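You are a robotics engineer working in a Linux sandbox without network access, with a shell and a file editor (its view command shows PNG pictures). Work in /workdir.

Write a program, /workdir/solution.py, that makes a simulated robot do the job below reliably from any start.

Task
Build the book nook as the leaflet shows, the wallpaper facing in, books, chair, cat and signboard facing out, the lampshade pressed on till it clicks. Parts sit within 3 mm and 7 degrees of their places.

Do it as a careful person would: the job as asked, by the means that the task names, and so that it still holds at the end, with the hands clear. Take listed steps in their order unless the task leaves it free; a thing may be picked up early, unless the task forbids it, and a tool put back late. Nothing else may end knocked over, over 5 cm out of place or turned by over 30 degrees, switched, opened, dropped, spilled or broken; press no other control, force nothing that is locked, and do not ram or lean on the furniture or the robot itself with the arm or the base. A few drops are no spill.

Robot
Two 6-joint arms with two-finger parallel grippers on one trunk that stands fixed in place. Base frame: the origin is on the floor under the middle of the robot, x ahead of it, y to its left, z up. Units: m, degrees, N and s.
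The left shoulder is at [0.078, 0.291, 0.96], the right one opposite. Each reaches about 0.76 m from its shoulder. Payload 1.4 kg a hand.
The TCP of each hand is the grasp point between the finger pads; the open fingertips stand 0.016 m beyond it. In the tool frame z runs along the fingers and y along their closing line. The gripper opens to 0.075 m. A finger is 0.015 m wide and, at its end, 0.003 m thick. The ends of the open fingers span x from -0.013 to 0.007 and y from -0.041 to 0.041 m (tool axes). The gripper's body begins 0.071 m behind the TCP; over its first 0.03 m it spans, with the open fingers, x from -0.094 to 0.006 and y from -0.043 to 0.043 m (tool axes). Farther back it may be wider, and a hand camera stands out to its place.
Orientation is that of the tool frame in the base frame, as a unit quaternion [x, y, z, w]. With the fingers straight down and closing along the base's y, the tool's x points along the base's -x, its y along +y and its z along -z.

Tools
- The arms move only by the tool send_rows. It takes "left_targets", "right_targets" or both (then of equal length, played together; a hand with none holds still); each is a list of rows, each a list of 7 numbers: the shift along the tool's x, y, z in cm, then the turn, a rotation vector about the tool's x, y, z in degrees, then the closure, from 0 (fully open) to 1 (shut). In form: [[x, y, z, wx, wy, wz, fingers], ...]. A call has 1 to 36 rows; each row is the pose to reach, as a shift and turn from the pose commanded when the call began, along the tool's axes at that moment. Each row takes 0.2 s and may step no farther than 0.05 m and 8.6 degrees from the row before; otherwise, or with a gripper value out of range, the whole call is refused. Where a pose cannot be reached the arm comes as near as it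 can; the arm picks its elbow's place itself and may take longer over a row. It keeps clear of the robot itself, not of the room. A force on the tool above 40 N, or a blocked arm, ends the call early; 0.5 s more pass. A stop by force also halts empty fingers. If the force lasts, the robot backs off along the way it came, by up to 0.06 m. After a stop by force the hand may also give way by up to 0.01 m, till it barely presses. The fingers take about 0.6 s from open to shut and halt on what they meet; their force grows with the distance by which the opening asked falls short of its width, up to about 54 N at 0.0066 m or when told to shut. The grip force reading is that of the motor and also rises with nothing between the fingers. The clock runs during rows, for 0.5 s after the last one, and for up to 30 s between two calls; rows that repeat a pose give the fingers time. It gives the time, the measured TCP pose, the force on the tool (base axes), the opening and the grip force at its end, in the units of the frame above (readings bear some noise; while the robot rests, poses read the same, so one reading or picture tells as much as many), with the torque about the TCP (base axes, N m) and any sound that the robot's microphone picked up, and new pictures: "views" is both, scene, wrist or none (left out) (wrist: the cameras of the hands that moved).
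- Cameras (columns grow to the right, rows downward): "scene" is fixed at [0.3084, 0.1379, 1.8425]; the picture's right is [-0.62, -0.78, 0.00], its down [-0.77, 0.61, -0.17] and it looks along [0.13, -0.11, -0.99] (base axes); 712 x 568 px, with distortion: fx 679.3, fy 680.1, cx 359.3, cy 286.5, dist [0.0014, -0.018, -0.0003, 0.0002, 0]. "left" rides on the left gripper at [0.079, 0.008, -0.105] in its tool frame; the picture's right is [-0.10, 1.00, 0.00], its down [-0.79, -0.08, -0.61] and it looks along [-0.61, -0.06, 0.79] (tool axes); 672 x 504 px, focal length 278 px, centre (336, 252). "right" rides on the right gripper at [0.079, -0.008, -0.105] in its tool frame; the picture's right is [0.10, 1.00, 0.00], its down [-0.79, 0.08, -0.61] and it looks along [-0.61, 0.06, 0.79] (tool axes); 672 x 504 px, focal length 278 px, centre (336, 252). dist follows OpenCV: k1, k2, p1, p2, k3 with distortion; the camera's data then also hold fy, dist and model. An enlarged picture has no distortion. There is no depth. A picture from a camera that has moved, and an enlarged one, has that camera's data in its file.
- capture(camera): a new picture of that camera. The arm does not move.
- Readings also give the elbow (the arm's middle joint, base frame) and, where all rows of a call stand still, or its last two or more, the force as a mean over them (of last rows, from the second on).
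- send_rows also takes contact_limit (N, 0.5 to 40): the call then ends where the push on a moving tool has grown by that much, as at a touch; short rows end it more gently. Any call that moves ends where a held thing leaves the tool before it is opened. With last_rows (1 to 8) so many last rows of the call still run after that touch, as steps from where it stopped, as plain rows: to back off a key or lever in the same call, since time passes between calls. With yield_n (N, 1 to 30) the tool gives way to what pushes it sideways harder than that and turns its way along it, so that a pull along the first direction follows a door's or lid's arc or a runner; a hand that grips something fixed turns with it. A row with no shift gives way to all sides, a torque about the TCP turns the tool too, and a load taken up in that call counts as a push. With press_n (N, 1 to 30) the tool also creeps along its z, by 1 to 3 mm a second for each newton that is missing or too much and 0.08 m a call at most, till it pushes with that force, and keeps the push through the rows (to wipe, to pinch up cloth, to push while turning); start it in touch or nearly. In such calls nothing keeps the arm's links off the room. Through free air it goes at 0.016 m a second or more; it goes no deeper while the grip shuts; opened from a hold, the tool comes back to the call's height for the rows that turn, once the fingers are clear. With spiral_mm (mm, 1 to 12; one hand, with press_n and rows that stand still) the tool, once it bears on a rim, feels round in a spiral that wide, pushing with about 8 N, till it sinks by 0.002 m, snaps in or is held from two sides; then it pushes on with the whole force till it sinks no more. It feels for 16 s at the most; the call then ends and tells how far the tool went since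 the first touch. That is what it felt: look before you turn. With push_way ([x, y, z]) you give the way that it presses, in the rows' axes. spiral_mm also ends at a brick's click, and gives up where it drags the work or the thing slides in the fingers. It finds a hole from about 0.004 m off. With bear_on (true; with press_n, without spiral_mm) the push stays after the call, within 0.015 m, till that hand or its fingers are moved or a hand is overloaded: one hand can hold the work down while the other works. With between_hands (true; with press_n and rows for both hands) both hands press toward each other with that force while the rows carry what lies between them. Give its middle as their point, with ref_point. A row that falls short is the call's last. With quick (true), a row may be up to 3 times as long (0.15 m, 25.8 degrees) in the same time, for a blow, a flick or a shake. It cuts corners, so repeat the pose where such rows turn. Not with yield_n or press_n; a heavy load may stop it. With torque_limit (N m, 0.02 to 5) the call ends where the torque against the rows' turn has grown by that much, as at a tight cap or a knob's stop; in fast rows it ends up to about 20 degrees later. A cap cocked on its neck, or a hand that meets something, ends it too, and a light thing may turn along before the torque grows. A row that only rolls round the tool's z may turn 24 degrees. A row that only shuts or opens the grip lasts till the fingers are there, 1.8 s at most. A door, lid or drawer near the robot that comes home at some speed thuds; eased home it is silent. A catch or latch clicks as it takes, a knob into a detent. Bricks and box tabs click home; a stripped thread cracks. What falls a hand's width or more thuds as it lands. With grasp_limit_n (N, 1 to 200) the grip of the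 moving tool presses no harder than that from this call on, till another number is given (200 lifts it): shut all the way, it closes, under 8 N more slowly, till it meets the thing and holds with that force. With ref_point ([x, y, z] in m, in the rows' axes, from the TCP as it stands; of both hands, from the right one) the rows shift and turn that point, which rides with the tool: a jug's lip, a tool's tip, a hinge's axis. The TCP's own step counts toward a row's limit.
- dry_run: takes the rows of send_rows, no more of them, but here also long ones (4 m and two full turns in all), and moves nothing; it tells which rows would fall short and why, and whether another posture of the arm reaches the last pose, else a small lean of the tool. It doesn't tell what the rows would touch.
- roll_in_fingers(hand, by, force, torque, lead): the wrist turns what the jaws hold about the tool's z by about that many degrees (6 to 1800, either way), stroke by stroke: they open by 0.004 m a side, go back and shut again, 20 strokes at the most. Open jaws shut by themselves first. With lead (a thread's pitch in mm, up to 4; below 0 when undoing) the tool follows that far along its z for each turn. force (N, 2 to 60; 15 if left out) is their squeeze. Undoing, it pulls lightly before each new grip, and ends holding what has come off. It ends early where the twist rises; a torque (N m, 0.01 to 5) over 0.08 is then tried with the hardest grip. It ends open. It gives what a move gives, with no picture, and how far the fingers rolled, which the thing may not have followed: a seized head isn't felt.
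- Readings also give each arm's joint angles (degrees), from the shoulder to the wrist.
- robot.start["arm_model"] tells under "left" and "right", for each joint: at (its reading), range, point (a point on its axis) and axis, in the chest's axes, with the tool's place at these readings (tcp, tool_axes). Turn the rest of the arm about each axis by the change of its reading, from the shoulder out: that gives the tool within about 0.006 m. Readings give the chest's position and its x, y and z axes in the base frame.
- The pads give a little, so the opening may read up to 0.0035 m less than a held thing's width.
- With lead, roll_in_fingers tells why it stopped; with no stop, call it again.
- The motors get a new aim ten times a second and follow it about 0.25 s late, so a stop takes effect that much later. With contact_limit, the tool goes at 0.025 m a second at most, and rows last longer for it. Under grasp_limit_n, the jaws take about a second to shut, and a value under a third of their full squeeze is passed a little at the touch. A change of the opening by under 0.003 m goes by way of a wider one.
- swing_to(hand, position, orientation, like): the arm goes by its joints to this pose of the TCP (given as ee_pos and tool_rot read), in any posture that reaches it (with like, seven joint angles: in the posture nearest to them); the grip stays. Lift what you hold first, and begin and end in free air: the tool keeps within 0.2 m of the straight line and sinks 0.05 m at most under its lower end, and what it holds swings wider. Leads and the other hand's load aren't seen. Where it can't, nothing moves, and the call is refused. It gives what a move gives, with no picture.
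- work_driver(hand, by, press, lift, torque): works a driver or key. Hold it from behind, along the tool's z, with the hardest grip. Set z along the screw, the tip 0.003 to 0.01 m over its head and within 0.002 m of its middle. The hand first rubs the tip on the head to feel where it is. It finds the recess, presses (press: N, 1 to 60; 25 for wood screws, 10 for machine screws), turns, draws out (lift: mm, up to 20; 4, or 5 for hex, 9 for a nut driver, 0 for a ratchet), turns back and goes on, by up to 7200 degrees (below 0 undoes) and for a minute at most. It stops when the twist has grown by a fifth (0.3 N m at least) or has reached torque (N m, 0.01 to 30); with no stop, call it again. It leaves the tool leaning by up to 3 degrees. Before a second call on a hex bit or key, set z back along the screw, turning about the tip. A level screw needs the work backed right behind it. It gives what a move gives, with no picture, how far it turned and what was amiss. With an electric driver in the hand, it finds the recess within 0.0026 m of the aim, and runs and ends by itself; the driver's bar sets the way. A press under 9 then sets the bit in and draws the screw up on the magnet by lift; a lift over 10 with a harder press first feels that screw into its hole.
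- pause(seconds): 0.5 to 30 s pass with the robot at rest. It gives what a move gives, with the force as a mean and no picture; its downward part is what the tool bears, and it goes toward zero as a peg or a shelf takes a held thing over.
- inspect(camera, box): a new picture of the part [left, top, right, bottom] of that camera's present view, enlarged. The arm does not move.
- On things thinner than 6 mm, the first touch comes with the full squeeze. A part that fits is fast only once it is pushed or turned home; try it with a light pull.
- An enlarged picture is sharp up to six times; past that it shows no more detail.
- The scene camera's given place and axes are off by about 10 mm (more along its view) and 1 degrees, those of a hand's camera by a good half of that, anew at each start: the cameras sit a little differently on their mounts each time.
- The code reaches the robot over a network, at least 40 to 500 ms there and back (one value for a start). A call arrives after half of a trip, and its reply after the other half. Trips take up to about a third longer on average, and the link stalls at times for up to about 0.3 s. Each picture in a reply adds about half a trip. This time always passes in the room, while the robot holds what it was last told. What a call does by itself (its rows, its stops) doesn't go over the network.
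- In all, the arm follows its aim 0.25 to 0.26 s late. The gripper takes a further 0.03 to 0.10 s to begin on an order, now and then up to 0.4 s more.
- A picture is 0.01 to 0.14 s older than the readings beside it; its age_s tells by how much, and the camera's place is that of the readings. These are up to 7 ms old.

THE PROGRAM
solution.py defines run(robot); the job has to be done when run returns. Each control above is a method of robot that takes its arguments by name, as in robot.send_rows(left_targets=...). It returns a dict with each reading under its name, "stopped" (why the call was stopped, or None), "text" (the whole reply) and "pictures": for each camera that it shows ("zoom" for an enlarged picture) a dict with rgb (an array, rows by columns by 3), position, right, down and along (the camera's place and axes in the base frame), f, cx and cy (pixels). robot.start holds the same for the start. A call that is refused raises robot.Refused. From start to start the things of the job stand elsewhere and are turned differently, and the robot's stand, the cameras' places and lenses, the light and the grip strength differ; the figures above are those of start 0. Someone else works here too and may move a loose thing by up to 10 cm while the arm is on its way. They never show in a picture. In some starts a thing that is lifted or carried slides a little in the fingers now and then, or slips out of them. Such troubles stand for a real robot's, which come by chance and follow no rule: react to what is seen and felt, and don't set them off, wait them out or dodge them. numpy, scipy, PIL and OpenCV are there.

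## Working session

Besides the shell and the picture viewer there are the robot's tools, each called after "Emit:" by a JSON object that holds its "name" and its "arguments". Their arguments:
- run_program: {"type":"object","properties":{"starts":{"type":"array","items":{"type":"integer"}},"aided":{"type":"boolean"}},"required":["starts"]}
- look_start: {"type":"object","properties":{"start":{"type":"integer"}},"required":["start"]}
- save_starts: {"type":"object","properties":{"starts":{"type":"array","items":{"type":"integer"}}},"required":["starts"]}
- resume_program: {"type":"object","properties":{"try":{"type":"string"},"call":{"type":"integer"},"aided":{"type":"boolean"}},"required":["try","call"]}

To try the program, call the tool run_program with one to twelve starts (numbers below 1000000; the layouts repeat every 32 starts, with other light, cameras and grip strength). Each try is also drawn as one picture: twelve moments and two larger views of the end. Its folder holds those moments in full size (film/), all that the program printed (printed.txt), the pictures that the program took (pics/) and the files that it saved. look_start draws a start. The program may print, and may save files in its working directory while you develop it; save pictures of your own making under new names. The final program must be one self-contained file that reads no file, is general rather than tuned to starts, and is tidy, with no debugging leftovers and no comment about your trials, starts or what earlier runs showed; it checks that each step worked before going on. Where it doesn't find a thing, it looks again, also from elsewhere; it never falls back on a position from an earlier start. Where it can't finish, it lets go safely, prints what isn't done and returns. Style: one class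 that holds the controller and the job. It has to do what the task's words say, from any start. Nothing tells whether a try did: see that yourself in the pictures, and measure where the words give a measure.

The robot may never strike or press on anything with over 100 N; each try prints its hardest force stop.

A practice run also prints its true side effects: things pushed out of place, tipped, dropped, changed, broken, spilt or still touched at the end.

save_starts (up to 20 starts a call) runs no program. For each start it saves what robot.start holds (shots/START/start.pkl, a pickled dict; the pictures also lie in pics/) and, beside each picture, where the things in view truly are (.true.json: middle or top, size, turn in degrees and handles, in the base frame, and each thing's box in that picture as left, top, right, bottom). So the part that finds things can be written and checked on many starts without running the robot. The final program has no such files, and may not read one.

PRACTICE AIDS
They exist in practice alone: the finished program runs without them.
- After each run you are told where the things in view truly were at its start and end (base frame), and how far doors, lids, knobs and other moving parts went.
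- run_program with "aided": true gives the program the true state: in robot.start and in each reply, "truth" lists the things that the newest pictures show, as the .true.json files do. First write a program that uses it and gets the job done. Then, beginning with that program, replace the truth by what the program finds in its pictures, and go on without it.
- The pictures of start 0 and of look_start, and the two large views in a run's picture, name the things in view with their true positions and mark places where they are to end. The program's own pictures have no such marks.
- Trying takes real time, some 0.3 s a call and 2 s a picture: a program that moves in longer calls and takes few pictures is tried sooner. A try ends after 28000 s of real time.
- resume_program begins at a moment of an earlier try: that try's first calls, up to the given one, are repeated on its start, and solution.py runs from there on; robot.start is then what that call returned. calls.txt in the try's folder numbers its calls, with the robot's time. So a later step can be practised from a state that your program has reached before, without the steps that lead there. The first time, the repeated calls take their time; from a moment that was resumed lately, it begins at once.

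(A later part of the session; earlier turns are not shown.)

```bash
cd /workdir && cat src/kit.py src/belief.py
```

```text
# ---------------------------------------------------------------- the kit, in mm; the front of a part is its -y

TABLE_Z = 0.74
PLY, SLOT, TAB, PEG, BOARD, SHELF = 4.9, 5.4, 9.0, 4.5, 15.0, 30.0
MAT, OAK, BIRCH, CHAR, CUT = (125, 150, 120), (210, 155, 87), (215, 175, 118), (38, 30, 22), (85, 65, 50)
BRASS, WALNUT, OCHRE, BLACK = (115, 95, 25), (82, 60, 43), (160, 115, 42), (30, 30, 30)
FLOOR_PEGS = [(-56, 43), (-20, 43), (56, 42), (10, 14), (30, 14), (-28, -8), (20, -28)]


def peg(x, y, z, paint=(190, 150, 100)):
    return lathe([(2.5, z), (2.5, z + 2.4), (1.9, z + 3.8), (0.8, z + PEG)], paint, (x, y), 12)


def coat(ground, axis, side, *areas, rest=None):
    """Paint with convex areas of other colours on the faces that look to this side of an axis."""
    def paint(points, normals):
        colour = np.tile(np.array(ground, float), (len(points), 1))
        flat = np.delete(points, axis, axis=1)
        for line, shade in areas:
            way, to = np.diff(line, axis=0), flat[:, None] - line[:-1]
            colour[(way[:, 0] * to[..., 1] >= way[:, 1] * to[..., 0]).all(1)] = shade
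        away = normals[:, axis] * side < 0.5
        colour[away] = ground if rest is None else rest(normals[away])
        return colour
    return paint


def plywood(ground=(150, 115, 70), *areas):
    return coat(ground, 1, -1, *areas, rest=lambda n: np.where(n[:, 1:2] > 0.5, (150, 115, 70), CUT))


def plate(outline, paint):
    return Solid([(x, y, z) for x, z in outline for y in (-PLY / 2, PLY / 2)], paint)


def mirrored(outline):
    return [(side * x, z) for x, z in outline for side in (-1, 1)]


def tab(x, width, z=0.0, length=-TAB):
    end = z + length
    half = [(width / 2, z), (width / 2, end - math.copysign(1.3, length)), (width / 2 - 1.3, end)]
    return plate(np.array(mirrored(half)) + (x, 0), plywood())


def rounded(width, low, high, radius):
    corners = ((1, high - radius), (-1, high - radius), (-1, low + radius), (1, low + radius))
    line = [(side * (width / 2 - radius) + radius * math.cos(a), z + radius * math.sin(a))
            for k, (side, z) in enumerate(corners) for a in (k + np.arange(5) / 4) * math.pi / 2]
    return np.array(line + line[:1])


def cushion(xs, ys, zs, radius=3.1):
    a = np.radians([0, 30, 60, 90])
    ways = np.array([(math.cos(u) * math.cos(v), math.sin(u) * math.cos(v), math.sin(v)) for u in a for v in a])
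    return Solid(np.concatenate([(x, y, z) + radius * (ways - 1) * (i, j, k) for x, i in zip(xs, (-1, 1))
                                 for y, j in zip(ys, (-1, 1)) for z, k in zip(zs, (-1, 1))]), OCHRE)


def tube(path, radius, paint):
    ball = radius * unit(np.array([way for way in np.ndindex(3, 3, 3) if way != (1, 1, 1)]) - 1.0)
    return [Solid(np.r_[ball + (a[0], 0, a[1]), ball + (b[0], 0, b[1])], paint) for a, b in zip(path, path[1:])]


def board(length, width, colour, areas=(), pegs=()):
    """A floor plate or rack: a dark cut edge over a paler base."""
    xs, ys = (-length / 2, length / 2), (-width / 2, width / 2)
    top = box(xs, ys, (-10, 0), coat(colour, 2, 1, *areas, rest=lambda n: CHAR))
    solids = [top, box(xs, ys, (-BOARD, -10), UNKNOWN, False)] + [peg(x, y, 0) for x, y in pegs]
    return Shape(solids, *([marks([line for line, _ in areas], 2, 0, 1)] if areas else []))


def floor_shape():
    red = (187, 76, 61)
    rug = [(ellipse(7, -10, 46 - inset, 36 - inset), colour) for inset, colour in
           ((0, red), (4.1, (245, 220, 160)), (5.8, red), (9.5, (85, 105, 105)), (12.4, red))]
    slots = [(x, 60, 20.9, SLOT) for x in (-40, 40)] + [(x, y, SLOT, 20.9) for x in (-75, 75) for y in (-35, 35)]
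    slots += [(-50, -46, 16.9, SLOT), (20, -60, 12.9, SLOT), (56, -60, 12.9, SLOT)]
    return board(170, 140, OAK, rug + [(rectangle(*slot), CHAR) for slot in slots], FLOOR_PEGS)


def shelf_shape(colour, pegs):
    books = rectangle(0, 17.05, 51, 19.9)
    case = box((-28, 28), (-9.95, 9.95), (0, SHELF), coat(colour, 1, -1, (books, UNKNOWN)))
    return Shape([case] + [peg(x, 0, SHELF) for x in pegs], marks([books], 1, -9.95, -1))


def turned(colour, *profiles, top=None, sides=24):
    return Shape([lathe(profile, colour, sides=sides) for profile in profiles] + ([top] if top else []))


def chair_shape():
    return Shape([box((-18.1, 18.1), (-15, 15), (0, 5.5), (60, 42, 30)), cushion((-17, 17), (8.2, 16.1), (5.5, 42)),
                  cushion((-12.1, 12.1), (-16, 9.2), (5.5, 16)), cushion((-19.1, -12.1), (-15, 12.3), (5.5, 25.2)),
                  cushion((12.1, 19.1), (-15, 12.3), (5.5, 25.2))])


def plant_shape():
    return Shape([lathe([(6.75, 0), (8.4, 11.2), (7.5, 11.9)], (105, 60, 38)),
                  lathe([(6, 12), (8.3, 15.6), (8.3, 19.1), (7.2, 21.2), (3.5, 24.3)], (80, 120, 60), sides=16)])


def teapot_shape():
    china = (185, 188, 172)
    belly = lathe([(6.8, 0), (8.45, 5), (8, 9.9), (5, 13.5), (2, 16.1)], china)
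    return Shape([belly] + tube([(-7, 4), (-11.8, 5), (-11.8, 11), (-6, 12)], 1, china)
                 + tube([(7, 5), (11, 7), (12.7, 12.2)], 1.3, china))


def wall_shape(width, tabs, paper, frame, inner, top_tabs=(-45, 45)):
    areas = [(rectangle(0, 17, width + 2, 36), (65, 45, 25)), frame, inner]
    solids = [plate(rectangle(0, 60, width, 120), plywood(paper, *areas))]
    solids += [tab(x, 20) for x in (-tabs, tabs)] + [tab(x, 14, 120, 8) for x in top_tabs]
    return Shape(solids, marks([[(-width / 2, 35), (width / 2, 35)], frame[0], inner[0]], 1, -PLY / 2, -1))


def sign_shape():
    ink, lines = (38, 32, 42), [rounded(96 - 2 * inset, inset, 26 - inset, 4.2 - inset / 2) for inset in (1.45, 2.5)]
    face = plate(rounded(96, 0, 26, 4.2), plywood(ink, (lines[0], (130, 110, 70)), (lines[1], ink)))
    return Shape([face, tab(0, 30)], marks(lines, 1, -PLY / 2, -1))


def railing_shape():
    paint = plywood((125, 102, 65))
    bars = [(0, 2.6, 56, 5.2), (0, 23.6, 56, 5)] + [(x, 13.15, 5, 15.9) for x in (-13, 0, 13)]
    bars += [(x, 13.15, 4.5, 15.9) for x in (-25.75, 25.75)]
    return Shape([plate(rectangle(*bar), paint) for bar in bars] + [tab(x, 12) for x in (-18, 18)])


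def cat_shape():
    belly = np.maximum(ellipse(0, 8, 5.1, 9), (-9, 0))
    paint = plywood((150, 92, 35), (belly, (150, 138, 112)))
    body = mirrored([(11.9, 0), (13.5, 8.2), (12.9, 13.9), (10.5, 20), (6.2, 24.5)])
    head = mirrored([(6.2, 24.5), (8.3, 27), (8.9, 29.8), (8.2, 35.9), (3.2, 37.3)])
    ears = [[(8.2 * side, 35.9), (8 * side, 41.9), (3.2 * side, 37.3)] for side in (-1, 1)]
    return Shape([plate(outline, paint) for outline in [body, head] + ears] + [tab(0, 16)],
                 marks([belly[np.r_[-10:0, 1:43]]], 1, -PLY / 2, -1))


def beam_shape():
    slots = [rectangle(x, 0, 5.5, 15.2) for x in (-75, 75)] + [rectangle(0, 0, 31, 5.5)]
    paint = coat((125, 90, 70), 2, 1, *[(slot, UNKNOWN) for slot in slots], rest=lambda n: (60, 42, 32))
    return Shape([box((-85, 85), (-12, 12), (0, 8.8), paint)], marks(slots, 2, 8.8, 1))


def leaflet_shape():
    card = [(x, y + back, z) for x in (-210, 210) for y, z in ((0, 0), (148.5, 257.2)) for back in (0, 2)]
    prop = [(x, y, z) for x in (-208, 208) for y, z in ((5, 0), (175, 0), (150, 250))]
    return Shape([Solid(card, (215, 215, 195)), Solid(prop, UNKNOWN, False)])


PAD, TIP = np.array([-1.5, 0, 11]) * MM, np.array([3.5, 0, 15.5]) * MM
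FINGER_END = np.array([[6.5, 0, 16], [-6, 0, 16]]) * MM
LEANS = (-22.5, -15, -7.5, 0, 7.5, 15, 22.5, 30, 37.5, 43, 47, 50, 53)
ALONG, ACROSS, AROUND = (0, 180), (90, 270), range(0, 360, 15)


def grips(point, width, headings=AROUND, skews=(0,), pad=PAD, extra=0.0):
    """Ways to take a part at a point where it is this wide. A skewed hand turns the part as it shuts."""
    return [SimpleNamespace(point=np.array(point) * MM, width=width * MM, heading=heading, skew=skew, pad=pad,
                            cost=extra) for heading in headings for skew in skews]


def peg_grips():
    pairs = [(np.array(a), np.array(b)) for a, b in itertools.combinations(FLOOR_PEGS, 2) if 30 < math.dist(a, b) < 55]
    return [grip for a, b in pairs for grip in grips((*(a + b) / 2, 0), math.dist(a, b) + 5,
            math.atan2(*(b - a)[::-1]) / RAD + np.array(ACROSS), pad=TIP, extra=np.linalg.norm(a + b) / 80)]


class Kind:
    """A thing of the kit: its shape, the hand's poses to hold it, and its seat (x, y, z, turn) on the floor plate.

    Symmetry is how many of its turns look the same, 0 for a round part. Depth is how far it sinks into its seat.
    Holds of one family leave the part in the hand in the same way.
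    """

    def __init__(self, name, shape, ways=(), seat=(0, 0, 0, 0), on=(), symmetry=1, depth=PEG):
        self.name, self.shape, self.on, self.symmetry, self.depth = name, shape, on, symmetry, depth * MM
        self.seat = upright(*np.array(seat[:3]) * MM, seat[3] * RAD)
        self.turns = np.array([turn(2, a * RAD) for a in range(0, 360, 360 // symmetry if symmetry else 15)])
        self.cloud = shape_cloud(shape)
        self.grips, holds, families, spans, costs = [], [], [], [], []
        for grip, lean in itertools.product(ways, LEANS):
            hold = tool_pose(grip.point, (grip.heading + grip.skew) * RAD, lean * RAD) @ shift(*-grip.pad)
            hold[2, 3] += max(0, min(1.5 * MM, grip.point[2]) - apply(hold, FINGER_END)[:, 2].min())
            self.grips.append(grip)
            holds.append(hold)
            costs.append(grip.cost + ((lean - 12) / 25) ** 2)
            families.append((*grip.point, grip.width, lean, grip.heading % (360 / symmetry) if symmetry else 0))
            spans.append(round(np.ptp(shape.points @ hold[:3, 1]), 3) if grip.skew else grip.width)
        self.holds, self.spans, self.costs = np.array(holds), np.array(spans), np.array(costs)
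        self.skews = np.array([abs(grip.skew) / 12 for grip in self.grips])
        self.square = self.skews == 0
        self.coarse = self.square & np.array([grip.heading % 30 != 15 for grip in self.grips], bool)
        self.families = np.unique(np.array(families), axis=0, return_inverse=True)[1].ravel() if ways else None

    def by_family(self, costs):
        """The least of the holds' costs in each family, along the last axis."""
        order = np.argsort(self.families, kind="stable")
        return np.minimum.reduceat(costs[..., order], np.flatnonzero(np.diff(self.families[order], prepend=-1)), -1)


def kit():
    """The leaflet, the two racks, the floor plate and then the parts in the leaflet's order."""
    skews = (0, -13, 13, -26, 26)
    shelf = grips((0, 0, 21), 20, ALONG, skews) + grips((0, 0, 21), 56, ACROSS, skews, extra=0.3)
    chair = grips((0, 0, 17), 38.2, ACROSS, skews) + grips((0, 0, 12), 32, ALONG, skews, extra=1)
    wall = [grip for x in (0, -25, 25) for grip in grips((x, 0, 107), PLY, ALONG, extra=abs(x) / 50)]
    lamp = turned(BRASS, [(9.8, 0), (9.8, 5.4), (4.45, 9)], [(4.45, 9), (4.45, 29.7)],
                  [(4.45, 29.7), (5.95, 34), (5.95, 47.5), (4.45, 52)], [(4.45, 52), (4.45, 62)],
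                  top=peg(0, 0, 62, BRASS))
    shade = turned((205, 185, 135), [(13.7, 0), (13.3, 5), (9.2, 19.1)], sides=32)
    stool = turned((52, 98, 90), [(9.1, 0), (10.5, 12), (8, 15)])
    leg = turned(WALNUT, [(9.9, 0), (9.9, 5.6), (4.45, 9.1)], [(4.45, 9.1), (4.45, 11.3)],
                 [(4.45, 11.3), (6.5, 13.7), (6.5, 24)], top=peg(0, 0, 24))
    disc = turned((195, 155, 100), [(16.2, 0), (17, 8.6)], top=peg(0, 0, 8.6), sides=32)
    window = wall_shape(144, 40, (125, 115, 85), (rectangle(33, 77, 46, 62), (40, 30, 22)),
                        (rectangle(33, 77, 40.4, 56.4), (80, 100, 115)), ())
    picture = wall_shape(125, 35, (35, 70, 45), (rectangle(-6.5, 78.8, 40, 42.5), (130, 85, 30)),
                         (rectangle(-6.5, 78.8, 34.6, 37.1), (130, 120, 95)))
    clock = wall_shape(125, 35, (115, 48, 36), (ellipse(0, 82, 16, 16), (45, 35, 25)),
                       (ellipse(0, 82, 13.6, 13.6), (170, 170, 145)))
    beam, side_walls = (beam_shape(), grips((0, 0, 7), 24, ALONG)), ("picture wall", "clock wall")
    teapot = grips((0, 0, 9), 16.9, [heading for heading in AROUND if not 50 < heading % 180 < 130])
    return [
        Kind("leaflet", leaflet_shape()),
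        Kind("wall rack", board(160, 120, BIRCH)),
        Kind("small rack", board(260, 50, BIRCH)),
        Kind("floor", floor_shape(), peg_grips()),
        Kind("red shelf", shelf_shape((130, 52, 45), (-18, 18)), shelf, (-38, 43, 0, 0)),
        Kind("green shelf", shelf_shape((52, 92, 56), (-18, 18)), shelf, (-38, 43, SHELF, 0), ["red shelf"]),
        Kind("blue shelf", shelf_shape((48, 66, 102), (0,)), shelf, (-38, 43, 2 * SHELF, 0), ["green shelf"]),
        Kind("pot plant", plant_shape(), grips((0, 0, 13), 17), (-38, 43, 3 * SHELF, 0), ["blue shelf"], 0),
        Kind("lamp stand", lamp, grips((0, 0, 40), 11.9), (56, 42, 0, 0), symmetry=0),
        Kind("lampshade", shade, grips((0, 0, 6), 27), (56, 42, 62, 0), ["lamp stand"], 0),
        Kind("armchair", chair_shape(), chair, (20, 14, 0, 0)),
        Kind("footstool", stool, grips((0, 0, 11), 21), (20, -28, 0, 0), symmetry=0),
        Kind("table leg", leg, grips((0, 0, 19), 13), (-28, -8, 0, 0), symmetry=0),
        Kind("table disc", disc, grips((0, 0, 7), 34), (-28, -8, 24, 0), ["table leg"], 0),
        Kind("teapot", teapot_shape(), teapot, (-28, -8, 32.6, 0), ["table disc"]),
        Kind("railing", railing_shape(), grips((0, 0, 18), PLY, ALONG), (38, -60, 0, 0), depth=TAB),
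        Kind("cat", cat_shape(), grips((0, 0, 24), PLY, ALONG), (-50, -46, 0, 0), depth=TAB),
        Kind("window wall", window, wall, (0, 60, 0, 0), depth=TAB),
        Kind("picture wall", picture, wall, (-75, 0, 0, 90), depth=TAB),
        Kind("clock wall", clock, wall, (75, 0, 0, -90), depth=TAB),
        Kind("back beam", *beam, (0, 45, 120, 0), side_walls, 2, 8),
        Kind("front beam", *beam, (0, -45, 120, 0), side_walls, 2, 8),
        Kind("signboard", sign_shape(), grips((0, 0, 16), PLY, ALONG), (0, -45, 128.8, 0), ["front beam"], depth=TAB),
    ]


RACKED = {"clock wall": ("wall rack", 0, -42), "picture wall": ("wall rack", 0, 0), "window wall": ("wall rack", 0, 42),
          "signboard": ("small rack", -70, 0), "railing": ("small rack", 35.5, 0), "cat": ("small rack", 107.5, 0)}
BACKDROP = Body(Shape([box((-200, 1400), (-1000, 1200), (600, 660), MAT, False)]), np.eye(4))
ROBOT_STAND = Body(Shape([box((-100, 180), (-430, 430), (700, 835), UNKNOWN, False)]), np.eye(4))


# ---------------------------------------------------------------- what is known of the places

def slight(T):
    """Shift and rotation vector of a pose that is nearly none."""
    return np.array([*T[:3, 3], (T[2, 1] - T[1, 2]) / 2, (T[0, 2] - T[2, 0]) / 2, (T[1, 0] - T[0, 1]) / 2])


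def spread(level, height, tilt, yaw):
    """Six deviations from millimetres and degrees."""
    return np.array([level * MM, level * MM, height * MM, tilt * RAD, tilt * RAD, yaw * RAD])


class Belief:
    """One Kalman filter over the errors of the arms, the cameras and the things' poses, in named blocks."""

    def __init__(self):
        self.blocks, self.mean, self.covariance = {}, np.zeros(0), np.zeros((0, 0))

    def __getitem__(self, key):
        return self.mean[self.blocks[key]]

    def reset(self, key, deviations):
        if key not in self.blocks:
            self.blocks[key] = slice(len(self.mean), len(self.mean) + len(deviations))
            self.mean = np.pad(self.mean, (0, len(deviations)))
            self.covariance = np.pad(self.covariance, (0, len(deviations)))
        self.fade(key, np.zeros(len(deviations)), deviations)

    def fade(self, key, kept, deviations, axes=None):
        """Keeps these shares of a block's values and adds new errors of these sizes, along these axes."""
        block, root = self.blocks[key], (np.eye(len(kept)) if axes is None else axes) * deviations
        self.mean[block] *= kept
        self.covariance[block] *= np.reshape(kept, (-1, 1))
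        self.covariance[:, block] *= kept
        self.covariance[block, block] += root @ root.T

    def linear(self, function, keys):
        """A pose that depends on these blocks, and its derivative in its own frame."""
        T = function()
        back, slope = inv(T), np.zeros((6, len(self.mean)))
        for key in set(keys):
            for i in range(self.blocks[key].start, self.blocks[key].stop):
                self.mean[i] += 1e-5
                slope[:, i] = slight(back @ function()) / 1e-5
                self.mean[i] -= 1e-5
        return T, slope

    def variance(self, slope):
        return slope @ self.covariance @ slope.T

    def replace(self, key, slope):
        """Makes a block the error of a pose with this derivative."""
        block, cross, own = self.blocks[key], slope @ self.covariance, self.variance(slope)
        self.mean[block] = 0
        self.covariance[block], self.covariance[:, block] = cross, cross.T
        self.covariance[block, block] = own

    def learn(self, slope, information, pull):
        """Takes in a measurement, given as its information matrix and that matrix times its value."""
        cross = self.covariance @ slope.T
        gain = cross @ np.linalg.inv(np.eye(len(slope)) + information @ slope @ cross)
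        self.mean += gain @ pull
        self.covariance -= gain @ information @ cross.T
        self.covariance = (self.covariance + self.covariance.T) / 2


class Thing:
    """A thing of the kit where it is believed to be: on the table, on another thing or in a hand."""

    def __init__(self, kind, belief):
        self.kind, self.name, self.shape, self.belief = kind, kind.name, kind.shape, belief
        self.parent, self.local, self.seated = None, None, False
        belief.reset(self.name, np.ones(6))

    @property
    def known(self):
        return self.local is not None and getattr(self.parent, "known", True)

    @property
    def keys(self):
        return [self.name] + (self.parent.keys if self.parent else [])

    @property
    def relative(self):
        return self.local @ from_vector(self.belief[self.name])

    @property
    def pose(self):
        return self.parent.pose @ self.relative if self.parent else self.relative

    @property
    def body(self):
        return Body(self.shape, self.pose, self.name)

    def put(self, parent, local, deviations):
        """Starts afresh from a pose in the parent's frame."""
        self.parent, self.local = parent, local
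        self.belief.reset(self.name, deviations)

    def hand_over(self, parent):
        """Changes the parent, and keeps the pose and all that is known of it."""
        local, slope = self.belief.linear(lambda: inv(parent.pose) @ self.pose if parent else self.pose,
                                          self.keys + (parent.keys if parent else []))
        self.parent, self.local = parent, local
        self.belief.replace(self.name, slope)

    def loosen(self, deviations, axes=np.eye(3)):
        self.belief.fade(self.name, np.ones(6), deviations, np.kron(np.eye(2), axes))

    def settle(self):
        """Takes the thing to stand on the table, under the place where it is."""
        at = self.pose
        self.put(None, upright(*at[:2, 3], TABLE_Z - self.shape.low[2], yaw_of(at)),
                 spread(2, 0.3, 0.05, 2 if self.kind.symmetry else 0.05))
```

```bash
cd /workdir && cat src/arm.py src/room.py
```

```text
# ---------------------------------------------------------------- the arms

SHOULDER, UPPER, FOREARM, FOREARM_RISE, WRIST = 0.02, 0.264, 0.245, 0.06, 0.0737
HAND = np.array([0.044, 0, 0.1666])
OPEN = 0.075
STIFFNESS = np.array([80, 80, 80, 10, 10, 10])
ROW = np.array([100, 100, 100, 1 / RAD, 1 / RAD, 1 / RAD])


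def eased(count):
    """Shares of a way that begins and ends slowly."""
    shares = np.arange(1, count + 1) / count
    return shares - 0.45 * np.sin(2 * math.pi * shares) / (2 * math.pi)


def finger_shape(gap):
    """The two fingers as the hand's camera sees them, in the tool frame."""
    levels = [(16, -5.6, -0.4, 2.2), (-9.5, -27.3, 0.2, 6.9), (-42, -59.6, 2.9, 20.2)]
    rings = [np.array([(x, gap / MM / 2 + y, z) for x in (back, 6.5) for y in ys]) for z, back, *ys in levels]
    shape = Shape([Solid(np.r_[a, b] * (1, side, 1), BLACK) for side in (-1, 1) for a, b in zip(rings, rings[1:])])
    real = shape.edges[:, :2, 2].max(1) - np.minimum(shape.edges[:, :2, 2].min(1), 0) > 5 * MM
    shape.edges, shape.crease = shape.edges[real], np.zeros(real.sum(), bool)
    return shape


PALM = Shape([box((-97, 8), (-66, 66), (-88, -43), BLACK, False),
              lathe([(30, -197), (30, -88)], UNKNOWN, (-44, 0), 8, False),
              box((-125, -15), (-30, 30), (-197, -137), UNKNOWN, False)])


class Arm:
    """One arm: its kinematics, its readings, the pose it was told and the pose it is believed to have."""

    def __init__(self, robot, side, belief):
        self.robot, self.side, self.belief = robot, side, belief
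        left = side == "left"
        self.signs = np.array([-1, 1, 1, 1, -1, -1.0]) if left else np.ones(6)
        self.base = np.array([0.06, 0.3 if left else -0.3, 0.96])
        ends = np.array(robot.start["arm_model"][side]["range"]).T
        self.limits = np.sort([self.own_angles(end) for end in ends], axis=0)
        self.keys = [side + " joints", side + " slop"]
        self.eye_keys = self.keys + [side + " eye"]
        self.forget()
        self.angles = self.own_angles(robot.start[side + "_joint angles"])
        self.aim = self.forward(self.angles)
        self.slack, self.closure, self.load, self.held_gap, self.adrift = np.zeros(3), 0.0, None, 0.0, False
        self.rest = np.array([0.045, 0.51, 1.02, 94 * RAD, 0.05]) * ((1, 1, 1, 1, 1) if left else (1, -1, 1, -1, 1))
        self.lag, self.friction = np.zeros(6), np.array([0.2, 0.55, 0.55, 0.35, 0.2, 0.2]) * RAD
        self.note(robot.start)
        self.lens, self.balance = View(robot.start["pictures"][side]), None
        self.mount = inv(self.forward(self.angles)) @ self.lens.given

    def forget(self):
        """Back to what is known beforehand of the joints' offsets, sag and backlash and of the camera's mount."""
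        self.belief.reset(self.side + " joints", np.r_[np.full(6, 2 * RAD), np.full(3, 0.03), np.full(3, 0.15 * RAD),
                                                       np.full(3, 0.5 * MM)])
        self.belief.reset(self.side + " slop", np.full(6, 0.12 * RAD))
        self.belief.reset(self.side + " eye", spread(6, 6, 0.6, 0.6))

    def own_angles(self, reading):
        return (np.array(reading)[[0, 1, 3, 4, 5, 6]] - (0, 0, 0, 0, 90, 0)) * RAD * self.signs

    def forward(self, q):
        pitches = np.cumsum(q[1:4])
        s, c = np.sin(pitches), np.cos(pitches)
        out = SHOULDER + UPPER * s[0] + FOREARM * s[1] - FOREARM_RISE * c[1] + WRIST * s[2]
        up = UPPER * c[0] + FOREARM * c[1] + FOREARM_RISE * s[1] + WRIST * c[2]
        T = turn(2, q[0]) @ turn(1, pitches[2]) @ turn(0, q[4]) @ turn(2, q[5])
        T[:3, 3] = self.base + (out * math.cos(q[0]), out * math.sin(q[0]), up) + T[:3, :3] @ HAND
        return T

    def solve(self, poses):
        """Joint angles for one or many poses, and the room that is left: to the joints' ends and to full stretch."""
        R = poses[..., :3, :3]
        wrist = poses[..., :3, 3] - R @ HAND - self.base
        azimuth = np.arctan2(wrist[..., 1], wrist[..., 0])
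        c, s = np.cos(azimuth)[..., None], np.sin(azimuth)[..., None]
        out, side = c * R[..., 0, :] + s * R[..., 1, :], c * R[..., 1, :] - s * R[..., 0, :]
        pitch = np.arctan2(out[..., 2], R[..., 2, 2]) % (2 * math.pi)
        r = np.hypot(wrist[..., 0], wrist[..., 1]) - SHOULDER - WRIST * np.sin(pitch)
        h = wrist[..., 2] - WRIST * np.cos(pitch)
        lower = math.hypot(FOREARM, FOREARM_RISE)
        bend = np.arccos(np.clip((r * r + h * h - UPPER ** 2 - lower ** 2) / (2 * UPPER * lower), -1, 1))
        shoulder = np.arctan2(r, h) - np.arctan2(lower * np.sin(bend), UPPER + lower * np.cos(bend))
        elbow = bend + math.atan2(FOREARM_RISE, FOREARM)
        q = np.stack([azimuth, shoulder, elbow, pitch - shoulder - elbow, -np.arcsin(np.clip(side[..., 2], -1, 1)),
                      np.arctan2(side[..., 0], side[..., 1])], -1)
        return q, np.minimum(q - self.limits[0], self.limits[1] - q).min(-1), UPPER + lower - np.hypot(r, h)

    def error(self, q):
        """How far the links stand from the motors' readings, by the joints' offsets and their sag."""
        values = self.belief[self.side + " joints"]
        fore = q[..., 1] + q[..., 2]
        wrist = 0.1 * np.sin(fore + q[..., 3])
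        elbow = wrist + 1.6 * (FOREARM * np.sin(fore) - FOREARM_RISE * np.cos(fore))
        none = np.zeros_like(fore)
        sag = np.stack([none, elbow + 0.69 * np.sin(q[..., 1]), elbow, wrist, none, none], -1)
        return values[:6] + sag * np.r_[0, values[6:9], 0, 0]

    @property
    def pose(self):
        values = self.belief[self.side + " joints"]
        q = self.angles + self.error(self.angles) + self.belief[self.side + " slop"]
        q[[0, 4, 5]] += values[9:12] * self.slack
        T = self.forward(q)
        T[:3, 3] += values[12:]
        return T

    @property
    def camera(self):
        return self.pose @ self.mount @ from_vector(self.belief[self.side + " eye"])

    @property
    def bodies(self):
        at = self.pose
        return [Body(finger_shape(self.gap), at), Body(PALM, at)]

    def motor_angles(self, poses):
        """The readings at which the tool truly has these poses."""
        q = self.solve(poses)[0]
        return q - self.error(q - self.error(q))

    def note(self, reply):
        """Takes the readings of a reply; the tool's place makes the joint angles finer."""
        self.reply, self.gap = reply, reply[self.side + "_finger_gap"]
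        coarse = self.own_angles(reply[self.side + "_joint angles"])
        tool = pose(Rotation.from_quat(reply[self.side + "_tool_rot"]).as_matrix(), reply[self.side + "_ee_pos"])

        def misses(q):
            return np.r_[(q - coarse) / (0.05 * RAD), slight(inv(tool) @ self.forward(q)) / spread(0.1, 0.1, 0.06, 0.06)]

        slope = np.array([(misses(coarse + 1e-5 * way) - misses(coarse)) / 1e-5 for way in np.eye(6)]).T
        self.take_angles(coarse - np.linalg.lstsq(slope, misses(coarse), rcond=None)[0])

    def take_angles(self, angles):
        step, self.angles = angles - self.angles, angles
        self.slack = np.clip(self.slack + step[[0, 4, 5]] / (0.1 * RAD), -1, 1)
        kept = np.exp(-np.abs(step) / (2 * RAD) - min(0.1, np.abs(step).max() / (2 * RAD)))
        self.belief.fade(self.side + " slop", kept, 0.12 * RAD * np.sqrt(1 - kept ** 2))

    def send(self, aims, closure=None, **options):
        """Plays rows to these poses, which are given as the motors read them."""
        self.closure = self.closure if closure is None else closure
        for first in range(0, len(aims), 36):
            rows = [[*(to_vector(inv(self.aim) @ aim) * ROW).tolist(), self.closure] for aim in aims[first:first + 36]]
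            self.note(self.robot.send_rows(**{self.side + "_targets": rows}, **options))
            self.aim = aims[first + len(rows) - 1]
            if self.reply["stopped"]:
                self.aim, self.adrift = self.forward(self.angles + self.lag), True
                break
        return self.reply

    def swing(self, aim):
        self.note(self.robot.swing_to(hand=self.side, position=aim[:3, 3].tolist(),
                                      orientation=Rotation.from_matrix(aim[:3, :3]).as_quat().tolist()))
        self.aim, self.adrift = aim, False

    def lead(self, q, coming_from):
        """By how much the joints' aims must lead on the way to these angles, for their friction."""
        return self.lag + self.friction * np.clip((q - coming_from) / (0.12 * RAD), -1, 1)

    def bend(self, q, force, point):
        """By how much more they must lead to push with this force, at a point given in the tool's frame."""
        slope = [(apply(self.forward(q + 1e-5 * way), point) - apply(self.forward(q), point)) / 1e-5 for way in np.eye(6)]
        return np.array(slope) @ force / STIFFNESS

    def play(self, angles, **options):
        """Sends rows to these aims of the joints, with more rows where a step is too long."""
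        rows, last = [], self.aim
        for aim in map(self.forward, angles):
            way = to_vector(inv(last) @ aim)
            count = math.ceil(max(np.linalg.norm(way[:3]) / 0.045, np.linalg.norm(way[3:]) / (8.3 * RAD), 1e-6))
            rows += [blend(last, aim, (k + 1) / count) for k in range(count)]
            last = aim
        return self.send(rows, **options)

    def learn_lag(self, coming_from):
        """After a move through free air, the joints that went far tell how much they trail their aim."""
        way = self.angles - coming_from
        miss = (self.solve(self.aim)[0] - self.angles - self.lag - self.friction * np.sign(way))
        miss = np.where(np.abs(way) > 0.5 * RAD, np.clip(miss, -RAD, RAD), 0)
        self.lag += 0.5 * miss
        self.friction = np.maximum(self.friction + 0.2 * miss * np.sign(way), 0.05 * RAD)

    def go(self, target, step=0.012, force=None, point=(0, 0, 0), **options):
        """A straight move to a true pose: through free air, or to push there with a force."""
        start, here = self.angles, self.pose
        way = to_vector(inv(here) @ target)
        shares = eased(2 + math.ceil(max(np.linalg.norm(way[:3]) / step, np.linalg.norm(way[3:]) / (4 * RAD))))
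        angles = self.motor_angles(np.array([blend(here, target, share) for share in shares]))
        angles = np.r_[[start], angles + np.outer(1 - shares, start - self.motor_angles(here))]
        aims = angles + self.lead(angles[-1], start)
        if force is not None:
            count = 2 + int(np.linalg.norm(force) / 3)
            aims = np.r_[aims, aims[-1] + np.outer(np.arange(1, count + 1) / count, self.bend(angles[-1], force, point))]
        if not self.play(aims, **options)["stopped"] and force is None:
            self.learn_lag(start)

    def follow(self, states, **options):
        """Goes through free air along these states, one in each row."""
        angles = np.r_[[self.angles], self.motor_angles(poses_of(states))]
        before = [angles[max(0, k - 2)] for k in range(len(angles))]
        if not self.play((angles + self.lead(angles, np.array(before)))[1:], **options)["stopped"]:
            self.learn_lag(before[-1])

    def relax(self):
        """Takes back all push, so that the hand stays where it is when it lets go."""
        aim, slack = self.solve(self.aim)[0], self.angles + self.lag
        self.play([(aim + slack) / 2, slack])

    def set_gap(self, gap, **options):
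        return self.send([self.aim], float(np.clip(1 - gap / OPEN, 0, 1)), **options)

    def inspect(self, box):
        picture = self.robot.inspect(camera=self.side, box=box)["pictures"]["zoom"]
        self.take_angles(self.solve(View(picture).given @ inv(self.mount))[0])
        return picture


class SceneCamera:
    """The fixed camera."""

    def __init__(self, robot, belief):
        self.robot, self.belief, self.eye_keys = robot, belief, ["scene eye"]
        self.lens = View(robot.start["pictures"]["scene"])
        self.balance = None
        self.forget()

    def forget(self):
        self.belief.reset("scene eye", spread(10, 16, 1, 1))

    @property
    def camera(self):
        return self.lens.given @ from_vector(self.belief["scene eye"])

    def inspect(self, box):
        return self.robot.inspect(camera="scene", box=box)["pictures"]["zoom"]


# ---------------------------------------------------------------- free room and ways through it

MARGINS = np.array([1.5, 3, 5, 8, 12, 19, 30]) * MM
CELL, MAP_CORNER, MAP_SIZE = 1.5 * MM, np.array([0.05, -0.78]), (680, 1100)


def grid(*ranges, pitch=8.0):
    """Points on the outside of a box, given in mm."""
    ticks = [np.linspace(a, b, int(math.ceil((b - a) / pitch)) + 1) for a, b in ranges]
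    points = np.stack(np.meshgrid(*ticks), -1).reshape(-1, 3)
    return points[((points == points.min(0)) | (points == points.max(0))).any(1)] * MM


@functools.lru_cache(64)
def finger_cloud(gap):
    slices = []
    for z in np.r_[16:-10:-4, -12:-52:-7]:
        back, thick = np.interp(-z, (-16, 0, 40, 50), (-6, -18, -60, -95)), np.interp(-z, (-16, 10, 50), (3, 7.5, 24))
        slices.append(grid((back, 7), (gap / MM / 2, gap / MM / 2 + thick), (z, z), pitch=5 if z > -10 else 9))
    return np.concatenate([part * (1, side, 1) for part in slices for side in (-1, 1)])


@functools.lru_cache(64)
def palm_cloud(gap):
    wide, around = gap / MM / 2 + 28, np.arange(40) * math.pi / 20
    wrist = [np.c_[r * np.cos(around) - 44, r * np.sin(around), np.full(40, z)] * MM
             for r, z in ((30, -110), (45, -137), (80, -140), (70, -195))]
    return np.concatenate([grid((-97, 7), (-wide, wide), (-50, -50), pitch=9), grid((-97, 7), (-48, 48), (-88, -62), pitch=13),
                           grid((7, 67), (-10, 10), (-122, -108), pitch=14),
                           grid((67, 95), (-22, 22), (-122, -99), pitch=10), *wrist])


class Room:
    """Maps of how high the things reach, each grown by one of the margins."""

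    def __init__(self, bodies, ground=0.0):
        pieces = [apply(body.pose, solid.points) for body in bodies for solid in body.shape.solids]
        pieces = [(points[:, 2].max(), cv2.convexHull(np.int32(np.round((points[:, 1::-1] - MAP_CORNER[::-1]) / CELL * 8))))
                  for points in pieces if points[:, 2].max() > ground]
        self.maps = np.empty((len(MARGINS), *MAP_SIZE), np.int16)
        for heights, margin in zip(self.maps, MARGINS):
            heights[:] = round((ground + margin) * 1e4)
            for top, outline in sorted(pieces, key=lambda piece: piece[0]):
                cv2.fillConvexPoly(heights, outline, round((top + margin) * 1e4), shift=3)
                cv2.polylines(heights, [outline], True, round((top + margin) * 1e4), round(2 * margin / CELL), shift=3)

    def lift(self, poses, cloud, levels):
        """By how much each pose must rise for these points, carried by it, to keep the margin of this number."""
        result, levels = np.zeros(len(poses)), np.broadcast_to(levels, len(poses)).astype(np.int32)
        for first in range(0, len(poses), 60):
            some = slice(first, first + 60)
            rows = np.float32(poses[some, :3].transpose(1, 0, 2))
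            x, y, z = rows.reshape(-1, 4).dot(np.float32(np.c_[cloud, np.ones(len(cloud))].T)).reshape(3, -1, len(cloud))
            i, j = (np.clip((v - corner) / CELL + 0.5, 0, size - 1).astype(np.int32)
                    for v, corner, size in zip((x, y), MAP_CORNER.tolist(), MAP_SIZE))
            tops = self.maps.ravel()[(levels[some, None] * MAP_SIZE[0] + i) * MAP_SIZE[1] + j]
            result[some] = (tops * np.float32(1e-4) - z).max(1)
        return result

    def clearance(self, poses, cloud):
        """For each pose, the widest margin by which these points keep clear."""
        kept = np.zeros(len(poses), int)
        for step in (4, 2, 1):
            kept += step * (self.lift(poses, cloud, kept + step - 1) < 0)
        return np.r_[0, MARGINS][kept]

    def in_sight(self, eyes, points, short=8 * MM):
        """Whether the lines from the eyes are free up to a little short of the points."""
        eyes, points = np.broadcast_arrays(eyes, points)
        lines = np.zeros((len(eyes), 4, 4))
        lines[:, :3, 3] = points + short * unit(eyes - points)
        lines[:, :3, 0] = eyes - lines[:, :3, 3]
        return self.lift(lines, np.outer(np.linspace(0, 1, 50) ** 2, (1, 0, 0)), 0) < 0


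def poses_of(states):
    """Tool poses from rows of x, y, z, heading and lean."""
    x, y, z, heading, lean = np.moveaxis(np.asarray(states, float), -1, 0)
    ch, sh, cl, sl, none = np.cos(heading), np.sin(heading), np.cos(lean), np.sin(lean), 0 * x
    rows = [(-ch * cl, -sh, ch * sl, x), (-sh * cl, ch, sh * sl, y), (-sl, none, -cl, z), (none, none, none, none + 1)]
    return np.stack([np.stack(row, -1) for row in rows], -2)


def state_of(T, arm):
    """The reverse, with the heading counted the way that this arm's wrist can turn."""
    azimuth = math.atan2(*(T[1::-1, 3] - arm.base[1::-1]))
    return np.r_[T[:3, 3], azimuth + wrap(math.atan2(-T[0, 1], T[1, 1]) - azimuth), math.atan2(-T[2, 0], -T[2, 2])]


LEVEL_SCALE = np.array([1, 1, 0, 0.12, 0.2])


def arch(along, heights):
    """The lowest bow that stays above these heights."""
    points = np.r_[np.c_[along, heights], [(along[0], -1), (along[-1], -1)]]
    top = np.sort([k for k in ConvexHull(points).vertices if k < len(along)])
    return np.interp(along, along[top], heights[top])


def find_way(arm, room, cloud, start, goal):
    """States of the tool, one for each row, on a way that keeps well clear of all things; None if there is none."""
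    ends, random = np.array([start, goal]), np.random.default_rng(0)
    own = room.clearance(poses_of(ends), cloud)
    _, own_joints, own_stretch = arm.solve(poses_of(ends))

    def length(a, b):
        return np.linalg.norm((b - a) * LEVEL_SCALE, axis=-1)

    def reachable(states):
        _, joints, stretch = arm.solve(poses_of(states))
        return (joints > min(3 * RAD, own_joints.min() - 0.5 * RAD)) & (stretch > min(4 * MM, own_stretch.min() - MM))

    def raised(states, margin):
        wanted = np.minimum(margin, (own + 0.5 * length(states[:, None], ends)).min(1))
        levels = np.maximum(np.searchsorted(MARGINS, wanted + 1e-6) - 1, 0)
        return states + np.outer(np.maximum(room.lift(poses_of(states), cloud, levels), 0), (0, 0, 1, 0, 0))

    def course(corners, margin):
        states = np.concatenate([np.linspace(a, b, int(length(a, b) / (0.8 * margin)) + 2)[1:] for a, b in zip(corners, corners[1:])])
        states = raised(np.r_[[corners[0]], states], margin)
        along = np.cumsum(np.r_[0, length(states[:-1], states[1:]) + 1e-6])
        states[:, 2] = arch(along, states[:, 2])
        return states if reachable(states).all() else None

    steps = [(far * math.cos(end[3] + a), far * math.sin(end[3] + a), 0, 0, 0) + end for end in ends
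             for a in np.arange(8) * math.pi / 4 for far in (0.05, 0.11, 0.18)]
    between = start + random.random((150, 1)) * (goal - start)
    between[:, :2] += (arm.base[:2] - between[:, :2]) * random.uniform(0, 0.55, (150, 1))
    between += random.normal(size=(150, 5)) * (0.04, 0.04, 0, 0.3, 0.25)
    for margin in MARGINS[:1:-1]:
        legs = [course(ends, margin)]
        if legs[0] is None:
            nodes = raised(np.r_[steps, between], margin)
            nodes = nodes[reachable(nodes)]
            nodes = nodes[np.argsort(length(start, nodes) + length(nodes, goal))]
            legs = join(nodes, ends, lambda a, b: course([a, b], margin), length)
        if legs:
            return paced(np.concatenate([[start], *legs, [goal]]), margin)
    return None


def join(nodes, ends, course, length):
    """Legs from one end to the other by way of one node, or else of two."""
    firsts, lasts = [], []
    for node in nodes:
        first, last = course(ends[0], node), course(node, ends[1])
        if first is not None and last is not None:
            return [first, last]
        firsts += [] if first is None else [first]
        lasts += [] if last is None else [last]
    pairs = sorted(itertools.product(firsts, lasts),
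                   key=lambda pair: sum(length(*leg) for leg in itertools.pairwise((ends[0], pair[0][-1], pair[1][0], ends[1]))))
    for first, last in pairs[:250]:
        middle = course(first[-1], last[0])
        if middle is not None:
            return [first, middle, last]
    return None


def paced(states, margin):
    """One state for each row: slow at the ends, at sharp corners and where there is little room."""
    steps = np.diff(states, axis=0) * (1, 1, 1, 0.27, 0.27)
    keep = np.linalg.norm(steps, axis=1) > 1e-5
    states, steps = states[np.r_[True, keep]], steps[keep]
    along = np.cumsum(np.r_[0, np.linalg.norm(steps, axis=1)])
    straight = np.r_[-1, (unit(steps[1:]) * unit(steps[:-1])).sum(1), -1][:len(along)]
    limits, rows = np.interp(straight, (0, 1), (5 * MM, 12 * MM + 0.8 * margin)), [0.0]
    while rows[-1] < along[-1]:
        rows.append(rows[-1] + min(np.sqrt(limits ** 2 + 9 * MM * np.abs(along - rows[-1])).min(), 12 * MM + 0.8 * margin))
    rows = np.array(rows[1:] or [1.0]) * along[-1] / max(rows[-1], 1e-9)
    return np.stack([np.interp(rows, along, column) for column in states.T], -1)


def ramp(value, least, plenty):
    """A cost that is 0 where there is plenty, 2 at the least that will do and endless below."""
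    return np.where(value < least, np.inf, 2 * (np.maximum(plenty - value, 0) / (plenty - least)) ** 2)


def reach_costs(arm, tools, rise):
    """How hard it is for an arm to take these poses and those that lie so much above them."""
    costs = []
    for height in (0, rise):
        q, joints, stretch = arm.solve(shift(z=height) @ tools)
        costs.append(ramp(joints, 4 * RAD, 14 * RAD) + ramp(stretch, 3 * MM, 30 * MM)
                     + 0.3 * np.abs(q[..., 4]) + 0.15 * np.abs(q[..., 5]))
    return np.maximum(*costs)


def room_costs(arm, tools, gaps, body, others):
    """How hard it is to have the hand at these poses around a body, and by how much the fingers keep clear."""
    room, whole = Room(others), Room(others + [body], TABLE_Z)
    fingers, palm = np.zeros(len(tools)), np.zeros(len(tools))
    for gap in np.unique(gaps):
        fingers[gaps == gap] = room.clearance(shift(z=4 * MM) @ tools[gaps == gap], finger_cloud(gap))
        palm[gaps == gap] = whole.clearance(tools[gaps == gap], palm_cloud(gap))
    seen = room.in_sight((tools @ arm.mount)[:, :3, 3], tools[:, :3, 3])
    return 2 * ramp(fingers, 1.4 * MM, 9 * MM) + 1.5 * ramp(palm, 2.9 * MM, 14 * MM) + 2.0 * ~seen, fingers


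def footprint(*bodies):
    return cv2.convexHull(np.float32(np.concatenate([apply(body.pose, body.shape.corners)[:, :2] for body in bodies])))[:, 0]


def distance_between(one, two):
    """The widest gap along any side of two convex outlines; it is below 0 where they overlap."""
    gaps = []
    for a, b in ((one, two), (two, one)):
        normals = unit((np.roll(a, -1, 0) - a)[:, ::-1] * (1, -1))
        gaps.append(((b @ normals.T).min(0) - (a @ normals.T).max(0)).max())
    return max(gaps)
```

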